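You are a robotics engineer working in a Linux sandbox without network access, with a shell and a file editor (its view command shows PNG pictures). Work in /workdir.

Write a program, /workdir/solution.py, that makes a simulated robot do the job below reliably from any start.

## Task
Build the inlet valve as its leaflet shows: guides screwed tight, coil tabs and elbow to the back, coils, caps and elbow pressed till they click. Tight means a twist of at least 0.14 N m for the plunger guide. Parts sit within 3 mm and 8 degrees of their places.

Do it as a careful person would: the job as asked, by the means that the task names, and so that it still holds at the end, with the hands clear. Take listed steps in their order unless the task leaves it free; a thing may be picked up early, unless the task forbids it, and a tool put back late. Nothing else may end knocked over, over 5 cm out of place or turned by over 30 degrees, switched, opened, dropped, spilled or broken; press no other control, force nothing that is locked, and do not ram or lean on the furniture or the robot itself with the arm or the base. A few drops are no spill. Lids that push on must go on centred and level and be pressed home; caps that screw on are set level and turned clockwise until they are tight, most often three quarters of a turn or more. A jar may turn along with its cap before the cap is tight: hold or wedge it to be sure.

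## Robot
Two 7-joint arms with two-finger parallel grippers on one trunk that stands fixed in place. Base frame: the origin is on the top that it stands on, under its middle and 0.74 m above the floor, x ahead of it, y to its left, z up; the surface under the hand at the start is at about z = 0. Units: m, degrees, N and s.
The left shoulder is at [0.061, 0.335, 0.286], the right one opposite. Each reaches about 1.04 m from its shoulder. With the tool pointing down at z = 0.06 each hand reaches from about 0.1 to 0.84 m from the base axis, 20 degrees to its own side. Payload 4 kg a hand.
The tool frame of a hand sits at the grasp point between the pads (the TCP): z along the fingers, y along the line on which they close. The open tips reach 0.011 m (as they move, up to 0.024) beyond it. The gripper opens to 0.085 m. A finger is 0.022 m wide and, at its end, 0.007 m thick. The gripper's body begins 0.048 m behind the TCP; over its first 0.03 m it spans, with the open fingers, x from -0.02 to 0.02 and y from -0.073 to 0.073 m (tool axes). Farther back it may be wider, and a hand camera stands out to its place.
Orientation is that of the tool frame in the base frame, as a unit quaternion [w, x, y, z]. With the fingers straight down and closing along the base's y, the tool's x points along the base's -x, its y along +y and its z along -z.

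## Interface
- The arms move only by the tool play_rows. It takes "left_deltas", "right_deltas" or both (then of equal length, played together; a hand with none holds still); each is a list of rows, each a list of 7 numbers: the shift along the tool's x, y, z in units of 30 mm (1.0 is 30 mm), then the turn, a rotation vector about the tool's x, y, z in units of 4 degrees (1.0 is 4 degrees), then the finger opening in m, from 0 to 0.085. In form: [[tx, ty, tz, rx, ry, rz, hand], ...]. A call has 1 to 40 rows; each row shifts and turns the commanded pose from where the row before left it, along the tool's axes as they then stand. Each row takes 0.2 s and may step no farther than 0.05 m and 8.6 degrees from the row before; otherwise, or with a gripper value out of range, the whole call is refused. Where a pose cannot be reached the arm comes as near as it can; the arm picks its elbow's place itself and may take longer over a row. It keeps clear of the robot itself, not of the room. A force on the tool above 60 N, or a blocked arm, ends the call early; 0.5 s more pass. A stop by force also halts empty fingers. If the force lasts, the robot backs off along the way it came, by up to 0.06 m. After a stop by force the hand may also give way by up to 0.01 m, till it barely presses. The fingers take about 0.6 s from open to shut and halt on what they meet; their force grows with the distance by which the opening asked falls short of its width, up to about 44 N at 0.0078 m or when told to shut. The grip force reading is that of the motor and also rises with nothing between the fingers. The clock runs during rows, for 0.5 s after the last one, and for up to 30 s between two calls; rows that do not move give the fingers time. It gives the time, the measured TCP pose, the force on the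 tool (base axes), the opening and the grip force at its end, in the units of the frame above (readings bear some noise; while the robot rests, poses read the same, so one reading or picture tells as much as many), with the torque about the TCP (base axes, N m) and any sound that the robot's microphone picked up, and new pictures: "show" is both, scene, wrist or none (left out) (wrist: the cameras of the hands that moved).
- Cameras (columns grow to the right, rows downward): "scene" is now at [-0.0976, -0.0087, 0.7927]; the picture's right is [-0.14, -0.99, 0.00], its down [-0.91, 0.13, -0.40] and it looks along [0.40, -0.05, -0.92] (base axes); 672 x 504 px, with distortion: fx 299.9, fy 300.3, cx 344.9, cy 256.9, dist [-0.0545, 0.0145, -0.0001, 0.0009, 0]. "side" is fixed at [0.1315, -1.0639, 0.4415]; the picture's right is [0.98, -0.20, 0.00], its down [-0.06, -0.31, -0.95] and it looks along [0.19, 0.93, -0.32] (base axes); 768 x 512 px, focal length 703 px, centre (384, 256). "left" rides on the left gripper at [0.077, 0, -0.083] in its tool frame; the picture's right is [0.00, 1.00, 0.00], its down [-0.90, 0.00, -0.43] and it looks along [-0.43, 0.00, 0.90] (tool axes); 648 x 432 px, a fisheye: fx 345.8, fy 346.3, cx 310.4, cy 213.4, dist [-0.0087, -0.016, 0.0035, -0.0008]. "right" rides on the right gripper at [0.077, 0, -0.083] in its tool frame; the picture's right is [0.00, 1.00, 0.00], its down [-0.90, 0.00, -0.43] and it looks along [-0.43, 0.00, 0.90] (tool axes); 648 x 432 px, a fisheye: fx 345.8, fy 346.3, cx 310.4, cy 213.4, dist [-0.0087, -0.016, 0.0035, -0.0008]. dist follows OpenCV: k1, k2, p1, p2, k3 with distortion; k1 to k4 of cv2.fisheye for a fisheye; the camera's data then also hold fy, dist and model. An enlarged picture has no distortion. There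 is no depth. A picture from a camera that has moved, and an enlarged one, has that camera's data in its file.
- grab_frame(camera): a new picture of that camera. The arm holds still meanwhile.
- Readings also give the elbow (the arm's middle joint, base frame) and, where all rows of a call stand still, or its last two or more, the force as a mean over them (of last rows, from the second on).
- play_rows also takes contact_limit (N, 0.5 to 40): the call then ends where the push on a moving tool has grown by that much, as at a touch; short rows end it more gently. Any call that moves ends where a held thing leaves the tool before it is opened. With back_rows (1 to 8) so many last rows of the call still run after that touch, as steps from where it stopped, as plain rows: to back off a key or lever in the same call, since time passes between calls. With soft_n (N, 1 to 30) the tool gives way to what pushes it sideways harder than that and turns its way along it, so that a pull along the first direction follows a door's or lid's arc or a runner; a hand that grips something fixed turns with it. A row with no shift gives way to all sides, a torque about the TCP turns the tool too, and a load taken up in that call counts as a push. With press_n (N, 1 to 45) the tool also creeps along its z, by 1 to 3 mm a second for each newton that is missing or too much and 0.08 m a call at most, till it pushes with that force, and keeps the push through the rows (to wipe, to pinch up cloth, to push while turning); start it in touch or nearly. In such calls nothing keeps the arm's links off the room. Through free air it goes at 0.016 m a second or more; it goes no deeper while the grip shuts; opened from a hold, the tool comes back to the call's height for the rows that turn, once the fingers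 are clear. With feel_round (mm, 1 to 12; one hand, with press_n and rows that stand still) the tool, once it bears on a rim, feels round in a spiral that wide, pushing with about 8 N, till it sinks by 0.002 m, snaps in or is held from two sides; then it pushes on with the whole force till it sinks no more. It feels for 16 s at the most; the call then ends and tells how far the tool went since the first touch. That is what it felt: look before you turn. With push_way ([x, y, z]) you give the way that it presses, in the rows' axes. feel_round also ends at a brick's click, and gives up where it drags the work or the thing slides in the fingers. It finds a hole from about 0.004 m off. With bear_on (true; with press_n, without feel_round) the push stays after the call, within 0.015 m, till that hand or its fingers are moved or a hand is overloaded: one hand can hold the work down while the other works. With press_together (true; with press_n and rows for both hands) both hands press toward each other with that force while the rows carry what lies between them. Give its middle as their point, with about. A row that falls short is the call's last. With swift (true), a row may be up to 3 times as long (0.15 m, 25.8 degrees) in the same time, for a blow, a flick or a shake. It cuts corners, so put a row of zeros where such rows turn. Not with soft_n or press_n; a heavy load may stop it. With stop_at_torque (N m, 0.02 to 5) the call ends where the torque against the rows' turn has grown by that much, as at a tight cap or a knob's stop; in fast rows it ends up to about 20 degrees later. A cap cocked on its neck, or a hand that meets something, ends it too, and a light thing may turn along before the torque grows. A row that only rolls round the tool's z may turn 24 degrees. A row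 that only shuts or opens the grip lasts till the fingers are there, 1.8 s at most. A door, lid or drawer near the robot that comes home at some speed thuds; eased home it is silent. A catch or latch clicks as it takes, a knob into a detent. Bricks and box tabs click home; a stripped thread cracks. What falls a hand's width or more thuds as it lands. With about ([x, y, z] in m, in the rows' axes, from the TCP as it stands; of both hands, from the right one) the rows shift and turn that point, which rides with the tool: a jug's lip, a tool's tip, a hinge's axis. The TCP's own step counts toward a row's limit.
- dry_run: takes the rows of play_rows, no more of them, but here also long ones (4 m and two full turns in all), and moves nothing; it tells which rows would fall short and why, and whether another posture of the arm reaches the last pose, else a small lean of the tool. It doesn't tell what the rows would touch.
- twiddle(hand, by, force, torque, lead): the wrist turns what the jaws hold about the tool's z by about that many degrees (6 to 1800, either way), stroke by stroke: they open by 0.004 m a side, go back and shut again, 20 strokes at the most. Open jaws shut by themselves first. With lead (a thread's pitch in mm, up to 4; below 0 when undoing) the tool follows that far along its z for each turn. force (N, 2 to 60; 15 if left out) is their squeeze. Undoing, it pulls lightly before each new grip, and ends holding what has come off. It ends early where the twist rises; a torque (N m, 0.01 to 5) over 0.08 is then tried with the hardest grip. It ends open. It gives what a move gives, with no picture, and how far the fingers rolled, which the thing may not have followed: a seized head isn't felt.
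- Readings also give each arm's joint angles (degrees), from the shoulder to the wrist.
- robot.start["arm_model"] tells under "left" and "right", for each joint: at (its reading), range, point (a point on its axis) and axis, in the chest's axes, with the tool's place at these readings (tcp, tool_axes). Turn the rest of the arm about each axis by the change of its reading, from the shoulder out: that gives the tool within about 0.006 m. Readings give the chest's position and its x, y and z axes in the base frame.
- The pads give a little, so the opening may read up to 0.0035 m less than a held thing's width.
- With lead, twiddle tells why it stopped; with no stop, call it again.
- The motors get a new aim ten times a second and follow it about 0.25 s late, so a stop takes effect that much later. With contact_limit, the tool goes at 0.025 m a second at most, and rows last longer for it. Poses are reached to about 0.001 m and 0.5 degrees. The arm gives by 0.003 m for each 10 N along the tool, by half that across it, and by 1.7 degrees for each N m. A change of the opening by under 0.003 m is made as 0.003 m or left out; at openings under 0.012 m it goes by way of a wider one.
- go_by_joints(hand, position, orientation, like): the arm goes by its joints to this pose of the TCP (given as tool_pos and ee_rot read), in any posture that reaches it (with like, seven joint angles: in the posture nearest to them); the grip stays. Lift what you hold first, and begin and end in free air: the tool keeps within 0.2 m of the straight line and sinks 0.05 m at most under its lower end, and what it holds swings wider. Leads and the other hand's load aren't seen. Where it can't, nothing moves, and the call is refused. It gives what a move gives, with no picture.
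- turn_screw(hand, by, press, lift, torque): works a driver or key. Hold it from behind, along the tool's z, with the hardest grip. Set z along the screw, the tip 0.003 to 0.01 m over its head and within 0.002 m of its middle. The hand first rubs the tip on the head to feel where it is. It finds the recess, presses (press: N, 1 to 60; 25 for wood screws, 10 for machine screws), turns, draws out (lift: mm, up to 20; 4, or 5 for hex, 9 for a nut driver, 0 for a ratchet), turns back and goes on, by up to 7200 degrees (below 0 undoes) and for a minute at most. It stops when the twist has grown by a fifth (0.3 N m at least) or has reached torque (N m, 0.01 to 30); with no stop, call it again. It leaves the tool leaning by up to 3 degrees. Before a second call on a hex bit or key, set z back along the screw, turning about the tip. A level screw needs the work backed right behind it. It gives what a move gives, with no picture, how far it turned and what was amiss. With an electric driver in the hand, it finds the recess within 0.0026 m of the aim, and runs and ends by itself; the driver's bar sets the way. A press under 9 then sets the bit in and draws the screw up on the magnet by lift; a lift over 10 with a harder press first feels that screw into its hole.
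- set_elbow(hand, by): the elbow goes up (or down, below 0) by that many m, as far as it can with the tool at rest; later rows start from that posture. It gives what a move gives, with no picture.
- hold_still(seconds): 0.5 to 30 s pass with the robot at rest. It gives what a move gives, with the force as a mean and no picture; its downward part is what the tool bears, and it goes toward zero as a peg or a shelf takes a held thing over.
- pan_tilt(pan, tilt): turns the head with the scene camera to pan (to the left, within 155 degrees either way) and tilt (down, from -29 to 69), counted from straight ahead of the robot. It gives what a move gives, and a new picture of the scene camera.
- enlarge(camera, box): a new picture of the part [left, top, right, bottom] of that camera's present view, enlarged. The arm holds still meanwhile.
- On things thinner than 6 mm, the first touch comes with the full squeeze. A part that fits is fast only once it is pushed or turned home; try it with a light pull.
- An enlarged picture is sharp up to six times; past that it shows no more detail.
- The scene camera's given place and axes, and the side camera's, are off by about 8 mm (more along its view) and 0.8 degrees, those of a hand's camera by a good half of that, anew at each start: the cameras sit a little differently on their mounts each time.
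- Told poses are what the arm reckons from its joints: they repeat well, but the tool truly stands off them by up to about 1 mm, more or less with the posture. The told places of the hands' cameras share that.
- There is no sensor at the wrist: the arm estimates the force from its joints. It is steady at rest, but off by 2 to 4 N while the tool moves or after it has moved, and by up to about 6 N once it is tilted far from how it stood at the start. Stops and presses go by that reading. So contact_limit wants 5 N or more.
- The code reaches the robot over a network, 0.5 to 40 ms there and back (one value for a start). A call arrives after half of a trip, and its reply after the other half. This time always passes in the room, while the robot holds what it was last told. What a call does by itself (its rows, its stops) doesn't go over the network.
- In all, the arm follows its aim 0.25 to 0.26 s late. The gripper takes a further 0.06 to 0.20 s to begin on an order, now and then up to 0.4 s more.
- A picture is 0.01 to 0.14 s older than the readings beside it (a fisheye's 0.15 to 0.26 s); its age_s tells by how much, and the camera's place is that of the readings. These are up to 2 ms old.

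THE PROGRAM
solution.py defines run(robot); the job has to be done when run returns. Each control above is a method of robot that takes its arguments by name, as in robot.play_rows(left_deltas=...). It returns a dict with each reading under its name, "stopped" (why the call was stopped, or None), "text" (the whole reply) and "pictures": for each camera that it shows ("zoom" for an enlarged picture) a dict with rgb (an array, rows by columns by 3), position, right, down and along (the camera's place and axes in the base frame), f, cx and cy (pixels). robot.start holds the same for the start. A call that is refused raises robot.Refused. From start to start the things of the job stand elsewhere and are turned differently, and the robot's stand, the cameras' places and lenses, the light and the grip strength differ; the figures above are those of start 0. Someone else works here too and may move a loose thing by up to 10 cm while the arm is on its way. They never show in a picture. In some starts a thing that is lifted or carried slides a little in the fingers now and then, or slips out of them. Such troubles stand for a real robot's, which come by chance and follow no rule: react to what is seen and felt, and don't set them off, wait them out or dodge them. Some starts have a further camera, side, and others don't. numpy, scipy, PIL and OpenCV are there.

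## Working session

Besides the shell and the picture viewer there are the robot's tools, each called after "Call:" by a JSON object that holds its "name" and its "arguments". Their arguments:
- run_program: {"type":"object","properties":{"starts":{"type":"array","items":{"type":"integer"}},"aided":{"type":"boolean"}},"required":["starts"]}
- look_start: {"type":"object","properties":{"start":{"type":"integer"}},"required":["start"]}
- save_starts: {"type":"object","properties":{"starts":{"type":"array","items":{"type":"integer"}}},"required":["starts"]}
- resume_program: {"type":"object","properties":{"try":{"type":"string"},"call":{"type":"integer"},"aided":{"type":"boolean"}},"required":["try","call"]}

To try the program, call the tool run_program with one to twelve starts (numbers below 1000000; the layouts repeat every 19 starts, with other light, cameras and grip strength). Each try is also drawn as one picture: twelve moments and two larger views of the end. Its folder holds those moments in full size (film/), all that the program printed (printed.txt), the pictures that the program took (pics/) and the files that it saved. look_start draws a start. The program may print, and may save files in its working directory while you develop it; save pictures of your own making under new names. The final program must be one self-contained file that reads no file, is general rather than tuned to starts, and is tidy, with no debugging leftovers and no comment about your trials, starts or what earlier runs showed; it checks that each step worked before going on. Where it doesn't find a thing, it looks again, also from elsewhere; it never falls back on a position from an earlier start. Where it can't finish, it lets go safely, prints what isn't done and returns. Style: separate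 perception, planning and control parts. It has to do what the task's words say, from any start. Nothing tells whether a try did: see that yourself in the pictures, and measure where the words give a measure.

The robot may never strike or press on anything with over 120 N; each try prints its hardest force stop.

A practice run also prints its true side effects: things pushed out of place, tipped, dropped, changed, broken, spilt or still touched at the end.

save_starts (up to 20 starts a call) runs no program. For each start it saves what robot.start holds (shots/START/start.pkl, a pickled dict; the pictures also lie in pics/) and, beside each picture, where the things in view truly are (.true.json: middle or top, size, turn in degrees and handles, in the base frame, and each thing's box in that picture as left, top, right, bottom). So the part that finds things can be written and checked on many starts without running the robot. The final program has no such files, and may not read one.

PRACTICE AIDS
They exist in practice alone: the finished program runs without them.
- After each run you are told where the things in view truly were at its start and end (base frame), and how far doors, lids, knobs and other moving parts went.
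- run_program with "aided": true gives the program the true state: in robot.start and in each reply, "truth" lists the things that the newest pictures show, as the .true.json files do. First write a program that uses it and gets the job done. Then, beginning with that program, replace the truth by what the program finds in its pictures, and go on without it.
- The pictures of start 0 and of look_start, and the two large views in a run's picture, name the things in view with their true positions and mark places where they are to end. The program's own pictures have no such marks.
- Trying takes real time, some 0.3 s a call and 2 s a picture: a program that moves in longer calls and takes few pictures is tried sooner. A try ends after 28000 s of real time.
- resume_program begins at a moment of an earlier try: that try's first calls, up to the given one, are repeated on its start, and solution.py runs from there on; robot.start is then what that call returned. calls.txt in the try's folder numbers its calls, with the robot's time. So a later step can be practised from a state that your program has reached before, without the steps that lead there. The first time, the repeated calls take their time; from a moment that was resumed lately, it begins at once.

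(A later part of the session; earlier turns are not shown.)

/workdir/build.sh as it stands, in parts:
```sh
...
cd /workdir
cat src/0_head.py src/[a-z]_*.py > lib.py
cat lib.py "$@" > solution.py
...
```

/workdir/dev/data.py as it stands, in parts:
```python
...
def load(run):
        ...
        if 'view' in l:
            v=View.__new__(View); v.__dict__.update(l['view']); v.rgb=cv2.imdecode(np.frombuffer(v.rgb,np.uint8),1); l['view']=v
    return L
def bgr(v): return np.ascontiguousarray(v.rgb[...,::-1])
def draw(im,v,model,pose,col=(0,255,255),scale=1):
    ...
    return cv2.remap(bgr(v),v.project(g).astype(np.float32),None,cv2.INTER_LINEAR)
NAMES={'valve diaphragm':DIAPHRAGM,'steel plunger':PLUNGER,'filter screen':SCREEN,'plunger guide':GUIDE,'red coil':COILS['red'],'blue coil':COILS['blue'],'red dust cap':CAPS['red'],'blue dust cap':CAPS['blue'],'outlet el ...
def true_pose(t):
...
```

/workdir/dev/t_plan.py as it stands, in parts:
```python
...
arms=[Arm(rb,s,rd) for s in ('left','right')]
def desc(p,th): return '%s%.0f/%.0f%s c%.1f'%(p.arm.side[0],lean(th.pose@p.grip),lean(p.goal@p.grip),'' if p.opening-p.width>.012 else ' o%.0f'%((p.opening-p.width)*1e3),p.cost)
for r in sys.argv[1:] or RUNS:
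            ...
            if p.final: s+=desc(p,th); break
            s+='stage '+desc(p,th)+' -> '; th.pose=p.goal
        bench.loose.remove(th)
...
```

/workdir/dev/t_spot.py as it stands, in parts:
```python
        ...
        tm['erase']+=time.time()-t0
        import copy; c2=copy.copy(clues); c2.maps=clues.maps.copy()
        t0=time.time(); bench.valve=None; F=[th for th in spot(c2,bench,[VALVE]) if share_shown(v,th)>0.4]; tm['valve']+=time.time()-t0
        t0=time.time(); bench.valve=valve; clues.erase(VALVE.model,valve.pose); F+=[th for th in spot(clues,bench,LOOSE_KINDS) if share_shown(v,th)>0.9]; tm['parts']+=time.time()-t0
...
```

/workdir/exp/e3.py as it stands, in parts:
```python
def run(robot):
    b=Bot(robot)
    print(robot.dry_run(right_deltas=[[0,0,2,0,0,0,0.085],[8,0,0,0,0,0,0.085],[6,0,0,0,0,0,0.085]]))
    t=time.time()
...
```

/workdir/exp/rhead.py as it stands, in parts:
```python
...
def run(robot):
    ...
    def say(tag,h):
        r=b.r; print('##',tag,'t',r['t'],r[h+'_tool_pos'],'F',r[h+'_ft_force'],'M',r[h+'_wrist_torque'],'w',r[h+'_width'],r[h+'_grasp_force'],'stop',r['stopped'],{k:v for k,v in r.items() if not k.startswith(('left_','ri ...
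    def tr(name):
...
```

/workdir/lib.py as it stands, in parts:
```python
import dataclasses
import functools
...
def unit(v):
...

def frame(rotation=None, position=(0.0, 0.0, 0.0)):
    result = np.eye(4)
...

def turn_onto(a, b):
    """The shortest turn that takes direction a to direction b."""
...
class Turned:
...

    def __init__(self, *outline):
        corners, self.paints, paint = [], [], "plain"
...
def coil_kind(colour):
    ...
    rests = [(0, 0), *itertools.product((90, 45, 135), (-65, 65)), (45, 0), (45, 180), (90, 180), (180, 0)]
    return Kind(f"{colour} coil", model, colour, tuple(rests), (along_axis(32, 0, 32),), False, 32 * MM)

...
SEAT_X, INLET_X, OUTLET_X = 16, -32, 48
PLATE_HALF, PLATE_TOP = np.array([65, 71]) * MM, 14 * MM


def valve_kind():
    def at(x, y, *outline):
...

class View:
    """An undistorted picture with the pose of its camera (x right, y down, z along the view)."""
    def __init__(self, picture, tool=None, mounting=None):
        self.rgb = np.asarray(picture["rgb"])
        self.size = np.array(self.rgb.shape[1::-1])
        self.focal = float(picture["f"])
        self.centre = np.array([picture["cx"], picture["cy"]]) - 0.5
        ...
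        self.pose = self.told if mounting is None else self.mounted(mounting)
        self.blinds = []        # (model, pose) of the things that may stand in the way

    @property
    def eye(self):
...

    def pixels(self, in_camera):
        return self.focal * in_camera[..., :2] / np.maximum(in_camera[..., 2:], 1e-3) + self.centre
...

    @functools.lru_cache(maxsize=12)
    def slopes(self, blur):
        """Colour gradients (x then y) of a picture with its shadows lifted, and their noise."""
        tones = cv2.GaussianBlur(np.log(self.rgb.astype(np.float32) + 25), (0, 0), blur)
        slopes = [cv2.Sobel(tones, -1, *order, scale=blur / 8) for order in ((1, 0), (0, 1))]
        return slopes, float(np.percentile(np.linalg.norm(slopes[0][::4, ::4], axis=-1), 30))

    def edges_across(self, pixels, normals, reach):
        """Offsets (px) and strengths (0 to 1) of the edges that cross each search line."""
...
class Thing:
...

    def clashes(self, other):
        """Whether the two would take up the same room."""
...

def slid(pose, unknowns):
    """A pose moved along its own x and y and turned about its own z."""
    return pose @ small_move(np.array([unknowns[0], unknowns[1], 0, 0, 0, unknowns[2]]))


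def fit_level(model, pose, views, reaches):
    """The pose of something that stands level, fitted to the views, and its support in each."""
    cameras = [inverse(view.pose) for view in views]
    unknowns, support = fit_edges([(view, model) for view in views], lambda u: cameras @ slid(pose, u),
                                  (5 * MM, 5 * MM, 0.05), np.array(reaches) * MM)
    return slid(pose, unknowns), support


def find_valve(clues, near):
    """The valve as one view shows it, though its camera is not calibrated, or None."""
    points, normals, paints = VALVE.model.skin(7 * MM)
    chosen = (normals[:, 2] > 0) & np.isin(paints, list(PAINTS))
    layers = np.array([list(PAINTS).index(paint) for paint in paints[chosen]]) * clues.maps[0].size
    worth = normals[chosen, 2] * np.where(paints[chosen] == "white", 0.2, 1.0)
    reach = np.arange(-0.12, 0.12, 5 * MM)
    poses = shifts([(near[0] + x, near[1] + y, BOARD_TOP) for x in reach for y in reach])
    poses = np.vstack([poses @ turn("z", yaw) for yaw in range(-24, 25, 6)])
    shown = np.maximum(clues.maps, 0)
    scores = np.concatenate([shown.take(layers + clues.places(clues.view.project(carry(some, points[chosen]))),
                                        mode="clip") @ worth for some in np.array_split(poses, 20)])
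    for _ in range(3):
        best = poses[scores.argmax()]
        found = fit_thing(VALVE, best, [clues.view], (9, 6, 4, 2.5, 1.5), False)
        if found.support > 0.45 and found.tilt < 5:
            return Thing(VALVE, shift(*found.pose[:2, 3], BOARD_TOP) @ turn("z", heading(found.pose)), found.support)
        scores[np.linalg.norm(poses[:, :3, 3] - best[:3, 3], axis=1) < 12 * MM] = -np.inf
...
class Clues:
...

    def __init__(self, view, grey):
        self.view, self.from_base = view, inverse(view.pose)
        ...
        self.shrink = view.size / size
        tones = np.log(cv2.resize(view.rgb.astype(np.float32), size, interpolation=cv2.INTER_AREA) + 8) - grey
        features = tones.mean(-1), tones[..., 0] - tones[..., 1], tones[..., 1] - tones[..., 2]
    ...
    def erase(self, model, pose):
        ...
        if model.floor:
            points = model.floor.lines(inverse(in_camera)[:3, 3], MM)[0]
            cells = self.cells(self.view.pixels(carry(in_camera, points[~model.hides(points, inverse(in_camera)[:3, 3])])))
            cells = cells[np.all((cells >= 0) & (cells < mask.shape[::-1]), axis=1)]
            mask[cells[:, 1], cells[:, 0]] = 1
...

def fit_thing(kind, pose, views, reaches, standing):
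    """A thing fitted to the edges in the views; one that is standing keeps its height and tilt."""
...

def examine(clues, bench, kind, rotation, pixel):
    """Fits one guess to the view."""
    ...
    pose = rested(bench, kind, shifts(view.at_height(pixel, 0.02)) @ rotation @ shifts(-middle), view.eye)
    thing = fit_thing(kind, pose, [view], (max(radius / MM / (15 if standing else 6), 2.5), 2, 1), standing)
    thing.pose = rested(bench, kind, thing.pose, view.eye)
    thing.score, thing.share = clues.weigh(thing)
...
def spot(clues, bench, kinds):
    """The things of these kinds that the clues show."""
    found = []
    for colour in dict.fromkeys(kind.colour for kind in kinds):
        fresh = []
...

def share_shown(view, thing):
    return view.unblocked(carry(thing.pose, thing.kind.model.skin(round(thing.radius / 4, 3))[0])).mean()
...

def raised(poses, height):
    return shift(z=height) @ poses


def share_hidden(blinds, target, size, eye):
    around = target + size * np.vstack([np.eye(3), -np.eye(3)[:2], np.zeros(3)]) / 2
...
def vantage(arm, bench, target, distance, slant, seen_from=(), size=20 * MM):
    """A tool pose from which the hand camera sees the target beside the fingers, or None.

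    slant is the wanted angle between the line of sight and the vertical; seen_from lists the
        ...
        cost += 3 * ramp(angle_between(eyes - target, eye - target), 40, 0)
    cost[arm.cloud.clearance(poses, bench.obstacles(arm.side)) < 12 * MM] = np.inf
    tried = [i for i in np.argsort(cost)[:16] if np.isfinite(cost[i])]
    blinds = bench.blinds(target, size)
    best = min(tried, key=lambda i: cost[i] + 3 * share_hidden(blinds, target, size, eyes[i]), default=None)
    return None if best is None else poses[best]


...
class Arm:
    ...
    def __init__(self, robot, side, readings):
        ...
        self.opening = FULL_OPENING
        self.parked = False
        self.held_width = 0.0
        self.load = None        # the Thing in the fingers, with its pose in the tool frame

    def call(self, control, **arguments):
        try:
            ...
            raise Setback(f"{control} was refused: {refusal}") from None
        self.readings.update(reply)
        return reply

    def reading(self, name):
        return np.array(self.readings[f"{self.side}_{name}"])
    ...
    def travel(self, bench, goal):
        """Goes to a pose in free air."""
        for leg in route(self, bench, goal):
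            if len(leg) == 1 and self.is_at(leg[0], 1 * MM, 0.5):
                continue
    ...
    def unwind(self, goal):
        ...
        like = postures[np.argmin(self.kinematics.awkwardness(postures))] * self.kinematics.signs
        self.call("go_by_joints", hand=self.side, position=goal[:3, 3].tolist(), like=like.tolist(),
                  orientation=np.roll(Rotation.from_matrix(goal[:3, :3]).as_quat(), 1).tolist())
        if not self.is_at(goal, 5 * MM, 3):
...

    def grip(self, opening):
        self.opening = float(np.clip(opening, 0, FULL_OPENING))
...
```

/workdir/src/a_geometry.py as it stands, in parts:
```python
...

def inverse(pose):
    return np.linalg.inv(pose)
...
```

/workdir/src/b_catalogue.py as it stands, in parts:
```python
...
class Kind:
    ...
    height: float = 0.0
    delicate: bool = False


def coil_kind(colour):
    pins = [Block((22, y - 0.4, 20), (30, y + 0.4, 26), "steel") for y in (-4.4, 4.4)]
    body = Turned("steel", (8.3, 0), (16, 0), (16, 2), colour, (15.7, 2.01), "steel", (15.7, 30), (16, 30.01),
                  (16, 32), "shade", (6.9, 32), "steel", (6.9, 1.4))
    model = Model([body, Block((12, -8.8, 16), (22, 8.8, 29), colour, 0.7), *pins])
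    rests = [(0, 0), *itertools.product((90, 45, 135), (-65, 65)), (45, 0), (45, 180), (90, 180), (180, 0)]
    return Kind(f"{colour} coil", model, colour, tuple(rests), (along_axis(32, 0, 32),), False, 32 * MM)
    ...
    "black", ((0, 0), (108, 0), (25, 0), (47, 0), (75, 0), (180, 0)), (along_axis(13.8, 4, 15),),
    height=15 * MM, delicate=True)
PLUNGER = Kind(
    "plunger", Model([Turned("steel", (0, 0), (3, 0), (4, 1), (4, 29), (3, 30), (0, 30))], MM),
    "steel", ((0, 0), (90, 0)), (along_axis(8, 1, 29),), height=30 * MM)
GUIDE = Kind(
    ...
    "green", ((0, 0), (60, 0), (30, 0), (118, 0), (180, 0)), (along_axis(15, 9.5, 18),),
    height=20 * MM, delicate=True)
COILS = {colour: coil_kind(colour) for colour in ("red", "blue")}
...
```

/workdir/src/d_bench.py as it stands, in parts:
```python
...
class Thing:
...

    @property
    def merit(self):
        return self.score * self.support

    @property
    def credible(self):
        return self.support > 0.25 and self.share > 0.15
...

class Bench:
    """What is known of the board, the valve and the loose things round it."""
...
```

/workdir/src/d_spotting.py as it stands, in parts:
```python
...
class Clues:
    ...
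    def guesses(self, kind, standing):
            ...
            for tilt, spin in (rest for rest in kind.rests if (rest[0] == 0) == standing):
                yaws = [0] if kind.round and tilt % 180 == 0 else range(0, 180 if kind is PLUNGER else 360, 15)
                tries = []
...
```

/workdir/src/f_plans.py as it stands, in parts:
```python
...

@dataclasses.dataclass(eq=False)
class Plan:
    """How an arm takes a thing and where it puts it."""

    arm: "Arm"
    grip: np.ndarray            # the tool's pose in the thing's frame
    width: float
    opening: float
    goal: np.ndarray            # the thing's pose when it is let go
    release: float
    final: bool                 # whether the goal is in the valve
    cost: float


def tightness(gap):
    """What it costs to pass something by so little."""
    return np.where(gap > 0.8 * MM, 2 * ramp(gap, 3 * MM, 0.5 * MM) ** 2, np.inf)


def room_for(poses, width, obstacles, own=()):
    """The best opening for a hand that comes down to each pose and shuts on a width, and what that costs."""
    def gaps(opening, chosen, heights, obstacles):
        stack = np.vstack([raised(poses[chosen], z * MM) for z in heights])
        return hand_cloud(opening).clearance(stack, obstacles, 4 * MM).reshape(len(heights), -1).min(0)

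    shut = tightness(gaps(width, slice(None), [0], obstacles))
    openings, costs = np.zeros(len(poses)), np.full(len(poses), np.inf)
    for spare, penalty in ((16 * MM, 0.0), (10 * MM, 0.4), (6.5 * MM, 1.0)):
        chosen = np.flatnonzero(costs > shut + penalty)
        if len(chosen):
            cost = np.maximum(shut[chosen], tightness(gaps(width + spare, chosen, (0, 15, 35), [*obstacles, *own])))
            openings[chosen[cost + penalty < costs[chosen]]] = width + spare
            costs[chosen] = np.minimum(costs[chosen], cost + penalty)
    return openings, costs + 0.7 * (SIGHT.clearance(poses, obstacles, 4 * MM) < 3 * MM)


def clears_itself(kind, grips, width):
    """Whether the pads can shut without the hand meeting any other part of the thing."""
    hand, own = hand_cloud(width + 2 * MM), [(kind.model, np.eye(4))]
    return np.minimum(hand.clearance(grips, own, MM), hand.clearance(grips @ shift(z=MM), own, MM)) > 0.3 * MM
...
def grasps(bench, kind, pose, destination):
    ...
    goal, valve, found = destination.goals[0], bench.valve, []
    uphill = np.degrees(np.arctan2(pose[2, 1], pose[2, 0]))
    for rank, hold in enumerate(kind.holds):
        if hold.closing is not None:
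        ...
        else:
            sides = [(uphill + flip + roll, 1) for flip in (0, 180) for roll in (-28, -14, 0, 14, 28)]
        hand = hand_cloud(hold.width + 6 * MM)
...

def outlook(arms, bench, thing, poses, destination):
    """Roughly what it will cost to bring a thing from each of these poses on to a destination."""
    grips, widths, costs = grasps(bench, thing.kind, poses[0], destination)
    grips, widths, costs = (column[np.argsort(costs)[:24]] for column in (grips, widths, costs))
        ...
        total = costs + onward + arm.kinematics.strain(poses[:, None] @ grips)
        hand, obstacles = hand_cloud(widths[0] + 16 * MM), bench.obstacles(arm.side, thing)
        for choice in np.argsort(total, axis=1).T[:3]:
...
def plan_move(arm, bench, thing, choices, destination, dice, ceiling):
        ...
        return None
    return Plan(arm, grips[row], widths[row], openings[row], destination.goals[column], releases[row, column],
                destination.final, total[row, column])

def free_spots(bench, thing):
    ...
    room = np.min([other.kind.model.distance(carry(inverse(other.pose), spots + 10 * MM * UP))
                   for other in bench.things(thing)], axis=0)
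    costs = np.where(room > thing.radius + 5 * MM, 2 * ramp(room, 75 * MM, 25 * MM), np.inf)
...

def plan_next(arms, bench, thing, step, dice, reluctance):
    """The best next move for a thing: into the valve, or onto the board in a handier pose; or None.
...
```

View /workdir/pics/a.png

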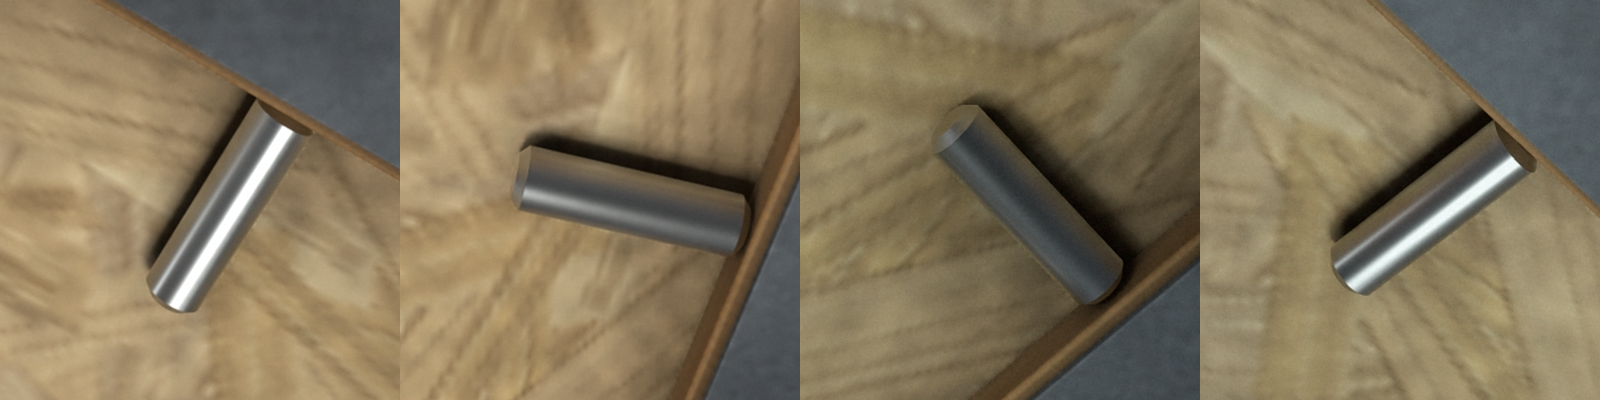

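```bash
cd /workdir && python3 - <<'E'
def sub(path, old, new, count=1):
    s=open(path).read(); assert s.count(old)>=1, (path, old); open(path,'w').write(s.replace(old,new,count))
f='src/f_plans.py'
s=open(f).read(); a=s.index('def plan_next(')
s=s[:a]+'''def resting_poses(thing, spots, tilt, spin):
    """Poses at each of the spots and at all headings in which a thing just touches the board."""
    pose = turn("y", tilt) @ turn("z", spin) @ shifts(-thing.kind.model.bounds[0])
    if thing.kind.round:
        pose = pose @ turn("z", 180 - uphill(thing.pose))
    poses = turns("z", range(0, 360, 20)) @ raised(pose, -thing.kind.model.lowest(pose))
    return (shifts(spots)[:, None] @ poses).reshape(-1, 4, 4)


def plan_next(arms, bench, thing, step, dice, reluctance):
    """The best next move for a thing: into the valve, or onto the board in a handier pose; or None.

    dice(count) gives small random costs, and reluctance is what a further move is taken to cost.
    """
    kind, bench, best = thing.kind, bench.without(thing), None
    readings = [thing, dataclasses.replace(thing, pose=thing.pose @ kind.flip)] if kind.reversible else [thing]
    goals = bench.valve.pose @ step.home @ turns("z", range(0, 360, 15) if kind.round else [0])
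    destinations = [Destination(goals, np.zeros(len(goals)), step.lean, True)]
    for rest in (None, *kind.rests[:2]):
        if best and best.cost < reluctance * len(destinations) + 1.5:
            break
        if rest:
            spots, costs = free_spots(bench, thing)
            settled = resting_poses(thing, spots, *rest)
            onward = np.min([outlook(arms, bench, kind, settled, later) for later in destinations], axis=0)
            costs = np.repeat(costs, len(settled) // len(spots)) + reluctance + onward
            if rest[0] == 0:
                costs += kind.unsteady
                rest = min(kind.righting, thing.tilt), 0
            destinations.append(Destination(resting_poses(thing, spots, *rest), costs, 73, False))
        for reading in readings:
            choices = grasps(bench, kind, reading.pose, destinations[-1])
            for arm in sorted(arms, key=lambda arm: arm.parked) if len(choices[0]) else ():
                ceiling = best.cost if best else np.inf
                best = plan_move(arm, bench, reading, choices, destinations[-1], dice, ceiling) or best
    return best
'''
s=s.replace('''    uphill = np.degrees(np.arctan2(pose[2, 1], pose[2, 0]))
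''','').replace('(uphill + flip + roll, 1)','(uphill(pose) + flip + roll, 1)')
s=s.replace('def outlook(arms, bench, thing, poses','def outlook(arms, bench, kind, poses').replace('grasps(bench, thing.kind, poses[0]','grasps(bench, kind, poses[0]')
s=s.replace('bench.obstacles(arm.side, thing)','bench.obstacles(arm.side)').replace('bench.things(thing)','bench.things')
s=s.replace('''    arm: "Arm"
''','''    arm: "Arm"
    thing: Thing
''').replace('''    return Plan(arm, grips[row], widths[row], openings[row], destination.goals[column], releases[row, column],
                destination.final, total[row, column])''','''    return Plan(arm, thing, grips[row], widths[row], openings[row], destination.goals[column],
                releases[row, column], destination.final, total[row, column])''')
open(f,'w').write(s)
sub('src/a_geometry.py','''def inverse(pose):''','''def uphill(pose):
    """The direction about a frame's own z axis that points most nearly up, in degrees."""
    return np.degrees(np.arctan2(pose[2, 1], pose[2, 0]))


def inverse(pose):''')
c='src/b_catalogue.py'
sub(c,'''    delicate: bool = False
''','''    delicate: bool = False
    reversible: bool = False    # whether its two ends are alike
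    righting: float = 0.0       # the tilt from which it falls back upright by itself
    unsteady: float = 0.0       # what it costs to stand it up on the board

    @property
    def flip(self):
        return shift(z=self.height) @ turn("y", 180)
''')
sub(c,'height=15 * MM, delicate=True)','height=15 * MM, delicate=True, righting=35)')
sub(c,'height=20 * MM, delicate=True)','height=20 * MM, delicate=True, righting=20)')
sub(c,'(along_axis(8, 1, 29),), height=30 * MM)','(along_axis(8, 1, 29),), height=30 * MM, reversible=True, unsteady=4)')
sub('src/d_spotting.py','180 if kind is PLUNGER else 360','180 if kind.reversible else 360')
s=open('src/d_bench.py').read(); a=s.index('class Bench:')
s=s[:a]+'''@dataclasses.dataclass(eq=False)
class Bench:
    """What is known of the board, the valve and the loose things round it."""

    board: np.ndarray
    valve: Thing = None
    loose: list = dataclasses.field(default_factory=list)

    @property
    def things(self):
        return self.loose + [self.valve] * (self.valve is not None)

    def without(self, *things):
        return Bench(self.board, self.valve, [thing for thing in self.loose if thing not in things])

    def ground(self, points):
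        """The height of the table, the board or the valve's plate under each point, edges aside."""
        height = np.zeros(points.shape[:-1])
        levels = [(self.board, BOARD_HALF, BOARD_TOP)]
        if self.valve:
            levels.append((self.valve.pose, PLATE_HALF, PLATE_TOP))
        for pose, half, top in levels:
            over = np.all(np.abs(carry(inverse(pose), points)[..., :2]) <= half - 2.5 * MM, axis=-1)
            height[over] = pose[2, 3] + top
        return height

    def gap_under(self, kind, pose):
        points = carry(pose, np.vstack([kind.model.skin(2 * MM)[0], *kind.model.lattices]))
        return np.min(points[:, 2] - self.ground(points))

    def obstacles(self, side):
        return [(BOARD, self.board), (ROOM, self.board), (ROBOT[side], np.eye(4)),
                *(thing.body for thing in self.things)]

    def blinds(self, target, size):
        """The things that are near enough to hide a target, other than the target itself."""
        return [thing.body for thing in self.things
                if size / 4 < np.linalg.norm(thing.middle - target) < size + thing.radius + 50 * MM]
'''
s=s.replace('''    @property
    def middle''','''    @property
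    def body(self):
        return self.kind.model, self.pose

    @property
    def middle''')
open('src/d_bench.py','w').write(s)
sub('dev/t_plan.py','th.pose=p.goal','th.pose=p.goal if abs(Thing(th.kind,p.goal).tilt-35)>1 else shift(*p.goal[:2,3],.011)')
sub('dev/t_plan.py','lean(th.pose@p.grip),lean','lean(p.thing.pose@p.grip),lean')
E
sh build.sh; python3 dev/t_plan.py 017_start1 018_start9 018_start10 019_start36
```

```text
1577 solution.py
017_start1 9.9 elbow(90) r61/30 c3.3 | plunge(87) l43/50 c7.3 | red co(0) stage l10/10 c2.7 -> l0/0 c0.5 | blue c(0) stage l20/20 c2.7 -> l0/0 c0.0
018_start9 10.3 elbow(89) r44/45 c4.1 | diaphr(109) stage r6/7 c11.5 -> stage r13/60 c7.9 -> r0/0 c2.5 | plunge(88) l42/50 c7.7 | guide(102) stage r63/40 c7.1 -> r0/0 c0.1 | guide(124) stage l1/19 o10 c7.9 -> stage l36/70 c5.3 -> l0/0 c0.1 | red ca(91) stage r36/55 c3.4 -> r0/0 c0.0
018_start10 8.5 elbow(88) r28/60 c4.3 | diaphr(108) stage r7/7 c11.2 -> stage r13/60 c8.1 -> l0/0 c2.5 | plunge(0) l10/10 c1.0 | guide(106) stage l4/4 c6.5 -> stage r36/70 c5.3 -> l0/0 c0.1 | red ca(91) stage r19/20 c6.2 -> stage r35/55 c4.3 -> r0/0 c0.0
019_start36 5.6 elbow(90) r65/25 c3.5 | diaphr(0) r10/10 c4.0 | red co(43) l43/0 c2.1
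```

```bash
cd /workdir && python3 - <<'E'
def sub(path, old, new, count=1):
    s=open(path).read(); assert s.count(old)>=1, (path, old); open(path,'w').write(s.replace(old,new,count))
f='src/d_spotting.py'
s=open(f).read(); a=s.index('def fit_thing('); b=s.index('def examine(')
s=s[:a]+s[b:]
s=s.replace('''    thing = fit_thing(kind, pose, [view], (max(radius / MM / (15 if standing else 6), 2.5), 2, 1), standing)
''','''    reach = max(radius / MM / (15 if standing else 6), 2.5)
    thing = fit_thing(Thing(kind, pose), [view], (reach, 2, 1), SLIDING if standing else TUMBLING)
''')
s=s.replace('''    found = []
    for colour in dict''','''    clues, found = copy.copy(clues), []
    clues.maps = clues.maps.copy()
    for colour in dict''')
s=s.replace('''    def __init__(self, view, grey):''','''    def __init__(self, view):''').replace('interpolation=cv2.INTER_AREA) + 8) - grey','interpolation=cv2.INTER_AREA) + 8) - view.grey')
s=s.replace('''            points = model.floor.lines(inverse(in_camera)[:3, 3], MM)[0]
            cells = self.cells(self.view.pixels(carry(in_camera, points[~model.hides(points, inverse(in_camera)[:3, 3])])))
''','''            eye = inverse(in_camera)[:3, 3]
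            points = model.floor.lines(eye, 2 * MM)[0]
            cells = self.cells(self.view.pixels(carry(in_camera, points[~model.hides(points, eye)])))
''')
a=s.index('def share_shown'); s=s[:a].rstrip()+'\n'
open(f,'w').write(s)
sub('src/0_head.py','import dataclasses','import copy\nimport dataclasses')
sub('src/c_views.py','''        self.blinds = []        # (model, pose) of the things that may stand in the way
''','''        self.blinds = []        # (model, pose) of the things that may stand in the way
        self.grey = None        # the board's tone in this light
''')
sub('src/c_views.py','''    def pixels(self, in_camera):''','''    def behind(self, *blinds):
        """The same view, with more things that may stand in the way."""
        view = copy.copy(self)
        view.blinds = [*self.blinds, *blinds]
        return view

    def pixels(self, in_camera):''')
sub('src/c_views.py','''    @functools.lru_cache(maxsize=12)
    def slopes(self, blur):
        """Colour gradients (x then y) of a picture with its shadows lifted, and their noise."""
        tones = cv2.GaussianBlur(np.log(self.rgb.astype(np.float32) + 25), (0, 0), blur)
        slopes = [cv2.Sobel(tones, -1, *order, scale=blur / 8) for order in ((1, 0), (0, 1))]
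        return slopes, float(np.percentile(np.linalg.norm(slopes[0][::4, ::4], axis=-1), 30))

''','')
sub('src/c_views.py','''        self.rgb = np.asarray(picture["rgb"])
''','''        self.rgb = np.asarray(picture["rgb"])
        self.slopes = functools.lru_cache(maxsize=4)(functools.partial(colour_slopes, self.rgb))
''')
sub('src/c_views.py','''class View:''','''def colour_slopes(rgb, blur):
    """Colour gradients (x then y) of a picture with its shadows lifted, and their noise."""
    tones = cv2.GaussianBlur(np.log(rgb.astype(np.float32) + 25), (0, 0), blur)
    slopes = [cv2.Sobel(tones, -1, *order, scale=blur / 8) for order in ((1, 0), (0, 1))]
    return slopes, float(np.percentile(np.linalg.norm(slopes[0][::4, ::4], axis=-1), 30))


class View:''')
f='src/d_finding.py'
s=open(f).read()
a=s.index('def slid('); b=s.index('def find_valve')
s=s[:a]+'''def slid(pose, unknowns):
    """A pose moved along its own x and y and turned about its own z."""
    return pose @ small_move(np.array([unknowns[0], unknowns[1], 0, 0, 0, unknowns[2]]))


def refine_board(board, views):
    cameras = [inverse(view.pose) for view in views]
    unknowns, _ = fit_edges([(view, BOARD) for view in views], lambda u: cameras @ slid(board, u),
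                            (5 * MM, 5 * MM, 0.05), np.array([8, 5, 3, 1.5]) * MM)
    return slid(board, unknowns)


# How far a fit may shift (x, y, z) and turn (about x, y, z) a thing.
SLIDING = (4 * MM, 4 * MM, 0.05 * MM, 1e-3, 1e-3, 0.3)
TUMBLING = (4 * MM, 4 * MM, 2 * MM, 0.2, 0.2, 0.2)
LEVEL = (4 * MM, 4 * MM, 1 * MM, 1e-3, 1e-3, 0.05)
PINCHED = (1.5 * MM, 0.4 * MM, 1 * MM, 0.004, 0.03, 0.01)
SEATED = (0.3 * MM, 0.3 * MM, 2 * MM, 0.05, 0.05, 0.1)


def fit_thing(thing, views, reaches, loose, axes=None):
    """A thing fitted to the edges in the views; it shifts along and turns about these axes, else the base's."""
    pivot = frame(None if axes is None else axes[:3, :3], thing.middle)
    cameras, own = [inverse(view.pose) @ pivot for view in views], inverse(pivot) @ thing.pose
    unknowns, support = fit_edges([(view, thing.kind.model) for view in views],
                                  lambda u: cameras @ small_move(u) @ own, loose, np.array(reaches) * MM)
    return Thing(thing.kind, pivot @ small_move(unknowns) @ own, support.min())


'''+s[b:]
s=s.replace('fit_thing(VALVE, best, [clues.view], (9, 6, 4, 2.5, 1.5), False)','fit_thing(Thing(VALVE, best), [clues.view], (9, 6, 4, 2.5, 1.5), TUMBLING)')
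s=s.replace('def find_valve(clues, near):','def find_valve(clues, kind, near):').replace('VALVE.model.skin(7','kind.model.skin(7').replace('Thing(VALVE, best)','Thing(kind, best)').replace('return Thing(VALVE, shift(*found','return Thing(kind, shift(*found')
open(f,'w').write(s)
f='src/d_bench.py'
s=open(f).read(); a=s.index('    @property\n    def sure'); b=s.index('    def clashes')
s=s[:a]+'''    @property
    def sure(self):
        return self.support > 0.5 and self.share > 0.33

'''+s[b:]
open(f,'w').write(s)
E
cat > src/d_studying.py <<'E'


def clues_in(view, bench):
    """The clues in a view that the hand, the room, the board and the valve do not account for."""
    clues = Clues(view)
    for body in (*view.blinds, (BOARD, bench.board), (ROOM, bench.board), (FEET, np.eye(4)), bench.valve.body):
        clues.erase(*body)
    return clues


def share_shown(view, thing):
    return view.unblocked(carry(thing.pose, thing.kind.model.skin(round(thing.radius / 4, 3))[0])).mean()


def best_of(things):
    """The things that are left when the weaker of any two in one place is dropped."""
    kept = []
    for thing in sorted(things, key=lambda thing: -thing.merit):
        if not any(thing.clashes(other) for other in kept):
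            kept.append(thing)
    return kept


def glimpse(view, bench):
    """The loose things that one view seems to show whole."""
    return [thing for thing in spot(clues_in(view, bench), bench, LOOSE_KINDS)
            if share_shown(view, thing) > 0.85 and not thing.clashes(bench.valve)]


def study(views, bench):
    """The loose things that two or more views of one place bear out together."""
    all_clues = [clues_in(view, bench) for view in views]
    guesses = [thing for clues in all_clues for thing in spot(clues, bench, LOOSE_KINDS)
               if all(share_shown(view, thing) > 0.7 for view in views)]
    landmarks, found = [thing for thing in best_of(guesses) if thing.sure] + [bench.valve], []
    for guess in guesses:
        blinds = [other.body for other in landmarks if not other.clashes(guess)]
        thing = fit_thing(guess, [view.behind(*blinds) for view in views], (3, 2, 1),
                          SLIDING if guess.tilt < 1 else TUMBLING)
        thing.score, thing.share = np.mean([clues.weigh(thing) for clues in all_clues], axis=0)
        gap = bench.gap_under(thing.kind, thing.pose)
        if abs(gap) < 3 * MM:
            thing.pose = rested(bench, thing.kind, thing.pose, np.mean([view.eye for view in views], axis=0))
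        if thing.support > 0.27 and thing.share > 0.2 and gap > -3 * MM and not thing.clashes(bench.valve):
            found.append(thing)
    return best_of(found)


def follow_valve(valve, views):
    """The valve where these views show it, if that is near where it was; else None."""
    for reaches in ((2.5, 1.5, 1), (9, 6, 4, 2.5, 1.5, 1)):
        found = fit_thing(valve, views, reaches, LEVEL)
        if found.support > 0.42 and abs(found.pose[2, 3] - BOARD_TOP) < 3 * MM:
            found.pose = shifts(found.pose[:3, 3]) @ turn("z", heading(found.pose))
            return found
    return None


def follow_load(load, view):
    """The thing in the fingers as a view shows it, slid or not, in the tool frame; or None."""
    def fitted(down, tipped):
        moved = shifts(load.middle + down * MM * UP) @ turn("y", tipped) @ shifts(-load.middle) @ load.pose
        found = fit_thing(Thing(load.kind, view.tool @ moved), [view], (3, 2, 1), PINCHED, view.tool)
        found.pose = inverse(view.tool) @ found.pose
        found.score = 1 - abs(down) / 100 - abs(tipped) / 300
        return found

    best = max((fitted(down, tipped) for down in (0, 4, -4) for tipped in (0, 10, -10)), key=lambda thing: thing.merit)
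    if best.support < 0.45:
        tries = [fitted(down, tipped) for down in range(-8, 21, 4) for tipped in range(-36, 37, 12)]
        best = max(best, *tries, key=lambda thing: thing.merit)
    return best if best.support > 0.3 else None


def misfit(step, valve, pose):
    """How a part at a pose is off its home: across, in height, in tilt and in heading."""
    error = inverse(valve.pose @ step.home) @ pose
    if step.kind.reversible and error[2, 2] < 0:
        error = error @ step.kind.flip
    return (np.hypot(error[0, 3], error[1, 3]), error[2, 3], angle_between(error[:3, 2], UP),
            0.0 if step.kind.round else abs(heading(error)))


def seated_part(step, valve, others, views):
    """The part of a step as the views show it in the valve, among the parts of the other steps."""
    views = [view.behind((valve_with(others).model, valve.pose)) for view in views]
    part = max((fit_thing(Thing(step.kind, raised(valve.pose @ step.home, height)), views, (2.5, 1.5, 1), SEATED)
                for height in (0, 4 * MM)), key=lambda thing: thing.support)
    part.share = np.mean([Clues(view).weigh(part)[1] for view in views])
    return part
E
python3 - <<'E'
def sub(path, old, new, count=1):
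    s=open(path).read(); assert s.count(old)>=1, (path, old); open(path,'w').write(s.replace(old,new,count))
sub('/workdir/src/f_planning.py','''def raised(poses, height):
    return shift(z=height) @ poses


''','')
sub('/workdir/src/a_geometry.py','''def turn_onto''','''def raised(poses, height):
    return shift(z=height) @ poses


def turn_onto''')
sub('/workdir/src/f_planning.py','''    """A tool pose from which the hand camera sees the target beside the fingers, or None.
''','''    """A tool pose from which the hand camera sees the target beside the fingers, and its cost.
''')
sub('/workdir/src/f_planning.py','''    tried = [i for i in np.argsort(cost)[:16] if np.isfinite(cost[i])]
    blinds = bench.blinds(target, size)
    best = min(tried, key=lambda i: cost[i] + 3 * share_hidden(blinds, target, size, eyes[i]), default=None)
    return None if best is None else poses[best]
''','''    tried, blinds = np.argsort(cost)[:16], bench.blinds(target, size)
    cost = cost[tried] + [3 * share_hidden(blinds, target, size, eye) for eye in eyes[tried]]
    return poses[tried[cost.argmin()]], cost.min()
''')
open('/workdir/src/f_plans.py','a').write('''

def upright_poses(valve, step, height, opening):
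    """Tool poses, all round, that hold the finger tips on a step's axis at a height over its home."""
    tips = valve.pose @ step.home @ shift(z=height + tip_reach(opening))
    return tips @ turns("z", range(0, 360, 5)) @ TOOL_DOWN


def plan_upright(arms, bench, step, height, opening, dice, swing=0):
    """The arm and the index among the upright poses with most room for working on a fitted part.

    The bench must not hold that part. The hand has to be free to turn clockwise by the swing.
    """
    poses, options = upright_poses(bench.valve, step, height, opening), []
    for arm in arms:
        obstacles = bench.obstacles(arm.side)
        costs = tightness(hand_cloud(opening).clearance(poses, obstacles, 8 * MM) / 2) + arm.kinematics.strain(poses)
        costs = np.max([np.roll(costs, turned // 5) for turned in range(0, swing + 1, 5)], axis=0)
        costs += (0.7 * (SIGHT.clearance(poses, obstacles, 4 * MM) < 3 * MM) + dice(len(poses)) + 1.5 * arm.parked
                  + np.abs(arm.kinematics.postures(poses)[:, 0, 6]) / 200)
        options.append((costs.min(), arm, costs.argmin()))
    cost, arm, index = min(options, key=lambda option: option[0])
    if not np.isfinite(cost):
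        raise Setback(f"no room for the hand over the {step}")
    return arm, index
''')
f='/workdir/src/g_control.py'
s=open(f).read()
s=s.replace('''        self.parked = False
        self.held_width = 0.0
''','''        self.parked = False
        self.grey = None        # the board's tone in the latest picture that showed it
        self.sounds = []
        self.held_width = 0.0
''')
s=s.replace('''        self.readings.update(reply)
''','''        self.readings.update(reply)
        if reply.get("heard"):
            self.sounds.append(str(reply["heard"]))
''')
s=s.replace('''        """Goes to a pose in free air."""
''','''        """Goes to a pose in free air."""
        self.parked = False
''')
a=s.index('    def grip(')
s=s[:a]+'''    def settle(self, goal):
        """Makes a short move, and then good what it fell short by."""
        for _ in range(3):
            if self.is_at(goal, 0.3 * MM, 0.4):
                break
            stopped = self.follow([goal])["stopped"]
            if stopped:
                raise Setback(f"the {self.side} hand was stopped: {stopped}")
        if not self.is_at(goal, 1.5 * MM, 1.5):
            raise Setback(f"the {self.side} hand fell short of its goal")

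    def lower(self, goal, slowly=6 * MM):
        """Goes to a pose, the last of the way slowly, unless it touches something; tells how far above it is."""
        near = raised(goal, np.clip(self.pose[2, 3] - goal[2, 3], 0, slowly))
        way = [self.pose, *stepped([self.pose, near], 5 * MM, 2), *stepped([near, goal], 1.5 * MM, 2)]
        self.play([move_between(a, b) for a, b in zip(way, way[1:])], contact_limit=7)
        return self.pose[2, 3] - goal[2, 3]

    def rise(self, height):
        return self.follow([raised(self.pose, height)], 15 * MM)

    def press(self, force, rows=8, **options):
        """Pushes straight down."""
        return self.stay(rows, press_n=force, push_way=(-self.pose[2, :3]).tolist(), **options)

    def grip(self, opening):
        self.opening = float(np.clip(opening, 0, FULL_OPENING))
        self.stay(2)
        return float(self.reading("width"))

    def let_go(self, opening):
        self.load = None
        self.grip(opening)

    def picture(self, bench, target, radius):
        """An enlarged view of a ball round the target."""
        sight = carry(inverse(self.pose @ CAMERA_ON_TOOL @ self.mounting), target)
        focal, size = self.lens["f"], np.array(self.lens["rgb"].shape[1::-1])
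        middle = (self.lens["cx"], self.lens["cy"]) + focal * unit(sight[:2]) * np.radians(angle_between(sight, UP))
        half = int(np.clip(focal * np.arctan(radius / np.linalg.norm(sight)), 54, size.min() / 2 - 1))
        middle = np.clip(np.rint(middle), half, size - half).astype(int)
        reply = self.call("enlarge", camera=self.side, box=[*map(int, middle - half), *map(int, middle + half)])
        view = View(reply["pictures"]["zoom"], self.pose, self.mounting)
        view.blinds = [(hand_shape(round(self.gap / MM))[0], self.pose)]
        tone = board_grey(view, bench)
        view.grey = self.grey = tone if tone is not None else self.grey if self.grey is not None else np.full(3, 4.5)
        return view
'''
open(f,'w').write(s)
E
cat > src/h_scouting.py <<'E'


class Scout:
    """Takes the hand cameras where they are needed, and keeps the bench up to date."""

    def __init__(self, robot):
        readings = dict(robot.start)
        self.robot = robot
        self.arms = [Arm(robot, side, readings) for side in OUTWARD]
        self.bench = None
        self.fitted = ()        # the steps whose parts are in the valve

    def use(self, arm):
        """Parks the other arm."""
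        for other in self.arms:
            if other is not arm and not other.parked:
                other.travel(self.bench, other.resting_pose())
                other.parked = True
        return arm

    def look(self, target, distance, slant, radius, earlier=(), arms=None):
        """A view of a ball round the target, from another side than the earlier views."""
        eyes = [view.eye for view in earlier]
        options = [(arm, *vantage(arm, self.bench, target, distance, slant, eyes)) for arm in arms or self.arms]
        arm, pose, cost = min(options, key=lambda option: option[2] + option[0].parked)
        if not np.isfinite(cost):
            raise Setback("no camera can be brought to look there")
        self.use(arm).travel(self.bench, pose)
        return arm.picture(self.bench, target, radius)

    def look_round(self, target, distance, slants, radius, arms=None):
        views = []
        for slant in slants:
            views.append(self.look(target, distance, slant, radius, views, arms))
        return views

    def get_bearings(self):
        """Finds the board, the valve and the loose things, and calibrates both hand cameras on the way."""
        for arm in self.arms:
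            arm.unwind(arm.resting_pose())
            arm.parked = True
        self.bench, views = Bench(self.seek_board()), []
        for arm in self.arms:
            if self.bench.valve is None:
                self.seek_valve([arm])
            valve_views = self.look_round(self.bench.valve.middle, 0.24, (15, 35, 35), 0.085, [arm])
            arm.mounting, self.bench.valve = calibrate(valve_views, self.bench.valve)
            if self.bench.valve.support < 0.4:
                self.bench.valve = None
                raise Setback(f"the {arm.side} camera could not be calibrated")
            views += self.sweep(0, [OUTWARD[arm.side]], [arm])
        board = find_board(views, 4 * MM)
        self.bench.board = refine_board(self.bench.board if board is None else board, views)
        self.take_stock(views)

    def seek_board(self):
        picture = self.robot.start["pictures"]["scene"]
        for pan, tilt in ((0, 66), (-20, 60), (20, 60), (0, 50)):
            board = find_board([View(picture)], 5 * MM)
            if board is not None:
                return board
            picture = self.arms[0].call("pan_tilt", pan=pan, tilt=tilt)["pictures"]["scene"]
        raise Setback("the board is not to be seen")

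    def seek_valve(self, arms=None):
        for x, y in itertools.product((-0.04, 0.04), (0, 0.18, -0.18)):
            target = carry(self.bench.board, np.array([x, y, 0.03]))
            valve = find_valve(Clues(self.look(target, 0.33, 15, 0.17, arms=arms)), valve_with(self.fitted), target)
            if valve:
                self.bench.valve = valve
                return
        raise Setback("the valve is not to be seen")

    def sweep(self, count, sides=(1, -1), arms=None):
        """Views that cover the board and the table before it; each count looks from other places."""
        xs, ys = ((-0.16, 0.04), (0.285, 0.095)) if count == 0 else ((-0.22, -0.08, 0.07), (0.4, 0.24, 0.08))
        views = []
        for side in sides:
            for row, y in enumerate(ys[::side]):
                for x in xs[::(-1) ** row]:
                    target = carry(self.bench.board, np.array([x, side * y, 0.015]))
                    with contextlib.suppress(Setback):
                        views.append(self.look(target, 0.34 if count == 0 else 0.28, (15, 35, 10)[count % 3],
                                               0.15 if count == 0 else 0.12, arms=arms))
        return views

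    def wanting(self, kind):
        """How many more of a kind the leaflet needs than are known."""
        needed = sum(step.kind is kind and step not in self.fitted for step in LEAFLET)
        return needed - sum(thing.kind is kind for thing in self.bench.loose)

    def note(self, things):
        """Puts things on the bench in place of any that were thought to be there."""
        for thing in sorted(things, key=lambda thing: -thing.merit):
            replaced = [other for other in self.bench.loose if other.clashes(thing)]
            alike = sum(other.kind is thing.kind for other in replaced)
            if thing.sure or (self.wanting(thing.kind) + alike > 0 and len(replaced) == alike):
                self.bench.loose = self.bench.without(*replaced).loose + [thing]

    def take_stock(self, views):
        """Notes what is plain in the views, and looks closely at what might be a missing part."""
        seen = best_of([thing for view in views for thing in glimpse(view, self.bench)])
        self.note([thing for thing in seen if thing.sure])
        hints = sorted((thing for thing in seen if not thing.sure), key=lambda thing: -thing.support * thing.share)
        for hint in hints:
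            if any(self.wanting(kind) > 0 for kind in LOOSE_KINDS if kind.colour == hint.kind.colour):
                if not any(hint.clashes(thing) for thing in self.bench.loose):
                    with contextlib.suppress(Setback):
                        self.inspect(hint.middle)

    def inspect(self, place, doubted=None):
        """Looks closely at a place, and returns what is there; a doubted thing has to show up anew."""
        found = study(self.look_round(place, 0.2, (25, 35), 0.07), self.bench)
        self.bench = self.bench.without(doubted)
        self.note(found)
        return [thing for thing in found if thing in self.bench.loose]

    def search(self, kind, near, count):
        """Looks for a missing part: first round a place, then everywhere."""
        if near is not None:
            self.take_stock(self.look_round(np.array([*near[:2], 0.02]), 0.3, (15, 30), 0.15))
        if not any(thing.kind is kind for thing in self.bench.loose):
            views = self.sweep(count)
            self.bench.loose = [thing for thing in self.bench.loose if thing.kind in HOLDERS]
            self.take_stock(views)

    def track_valve(self, views):
        valve = follow_valve(self.bench.valve, views)
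        if valve is None:
            raise Setback("the valve is not where it was")
        self.bench.valve = valve
        return valve

    def view_valve(self, target, slants):
        """Views of a spot on the valve (in its frame), which is sought anew if it has moved."""
        for seek in (False, True):
            if seek:
                self.seek_valve()
            views = self.look_round(carry(self.bench.valve.pose, target), 0.2, slants, 0.07)
            with contextlib.suppress(Setback):
                self.track_valve(views)
                return views
        raise Setback("the valve cannot be made out")

    def set_fitted(self, steps):
        self.fitted = tuple(step for step in LEAFLET if step in steps)
        self.bench.valve.kind = valve_with(self.fitted)

    def others(self, step):
        return tuple(other for other in self.fitted if other is not step)
E
cat > src/i_handling.py <<'E'


class Fitter:
    """Takes parts, puts them down, sets them in and fastens them. Each method checks its own work."""

    def __init__(self, scout):
        self.scout = scout
        self.random = np.random.default_rng(0)
        self.unrest = 0.0       # how much chance goes into plans, so that a failed one is not repeated
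        self.last_place = None  # where a part was last handled

    @property
    def bench(self):
        return self.scout.bench

    def dice(self, count):
        return self.unrest * self.random.random(count)

    def take(self, plan, original):
        arm, thing = self.scout.use(plan.arm), plan.thing
        self.last_place = thing.middle
        tool = thing.pose @ plan.grip
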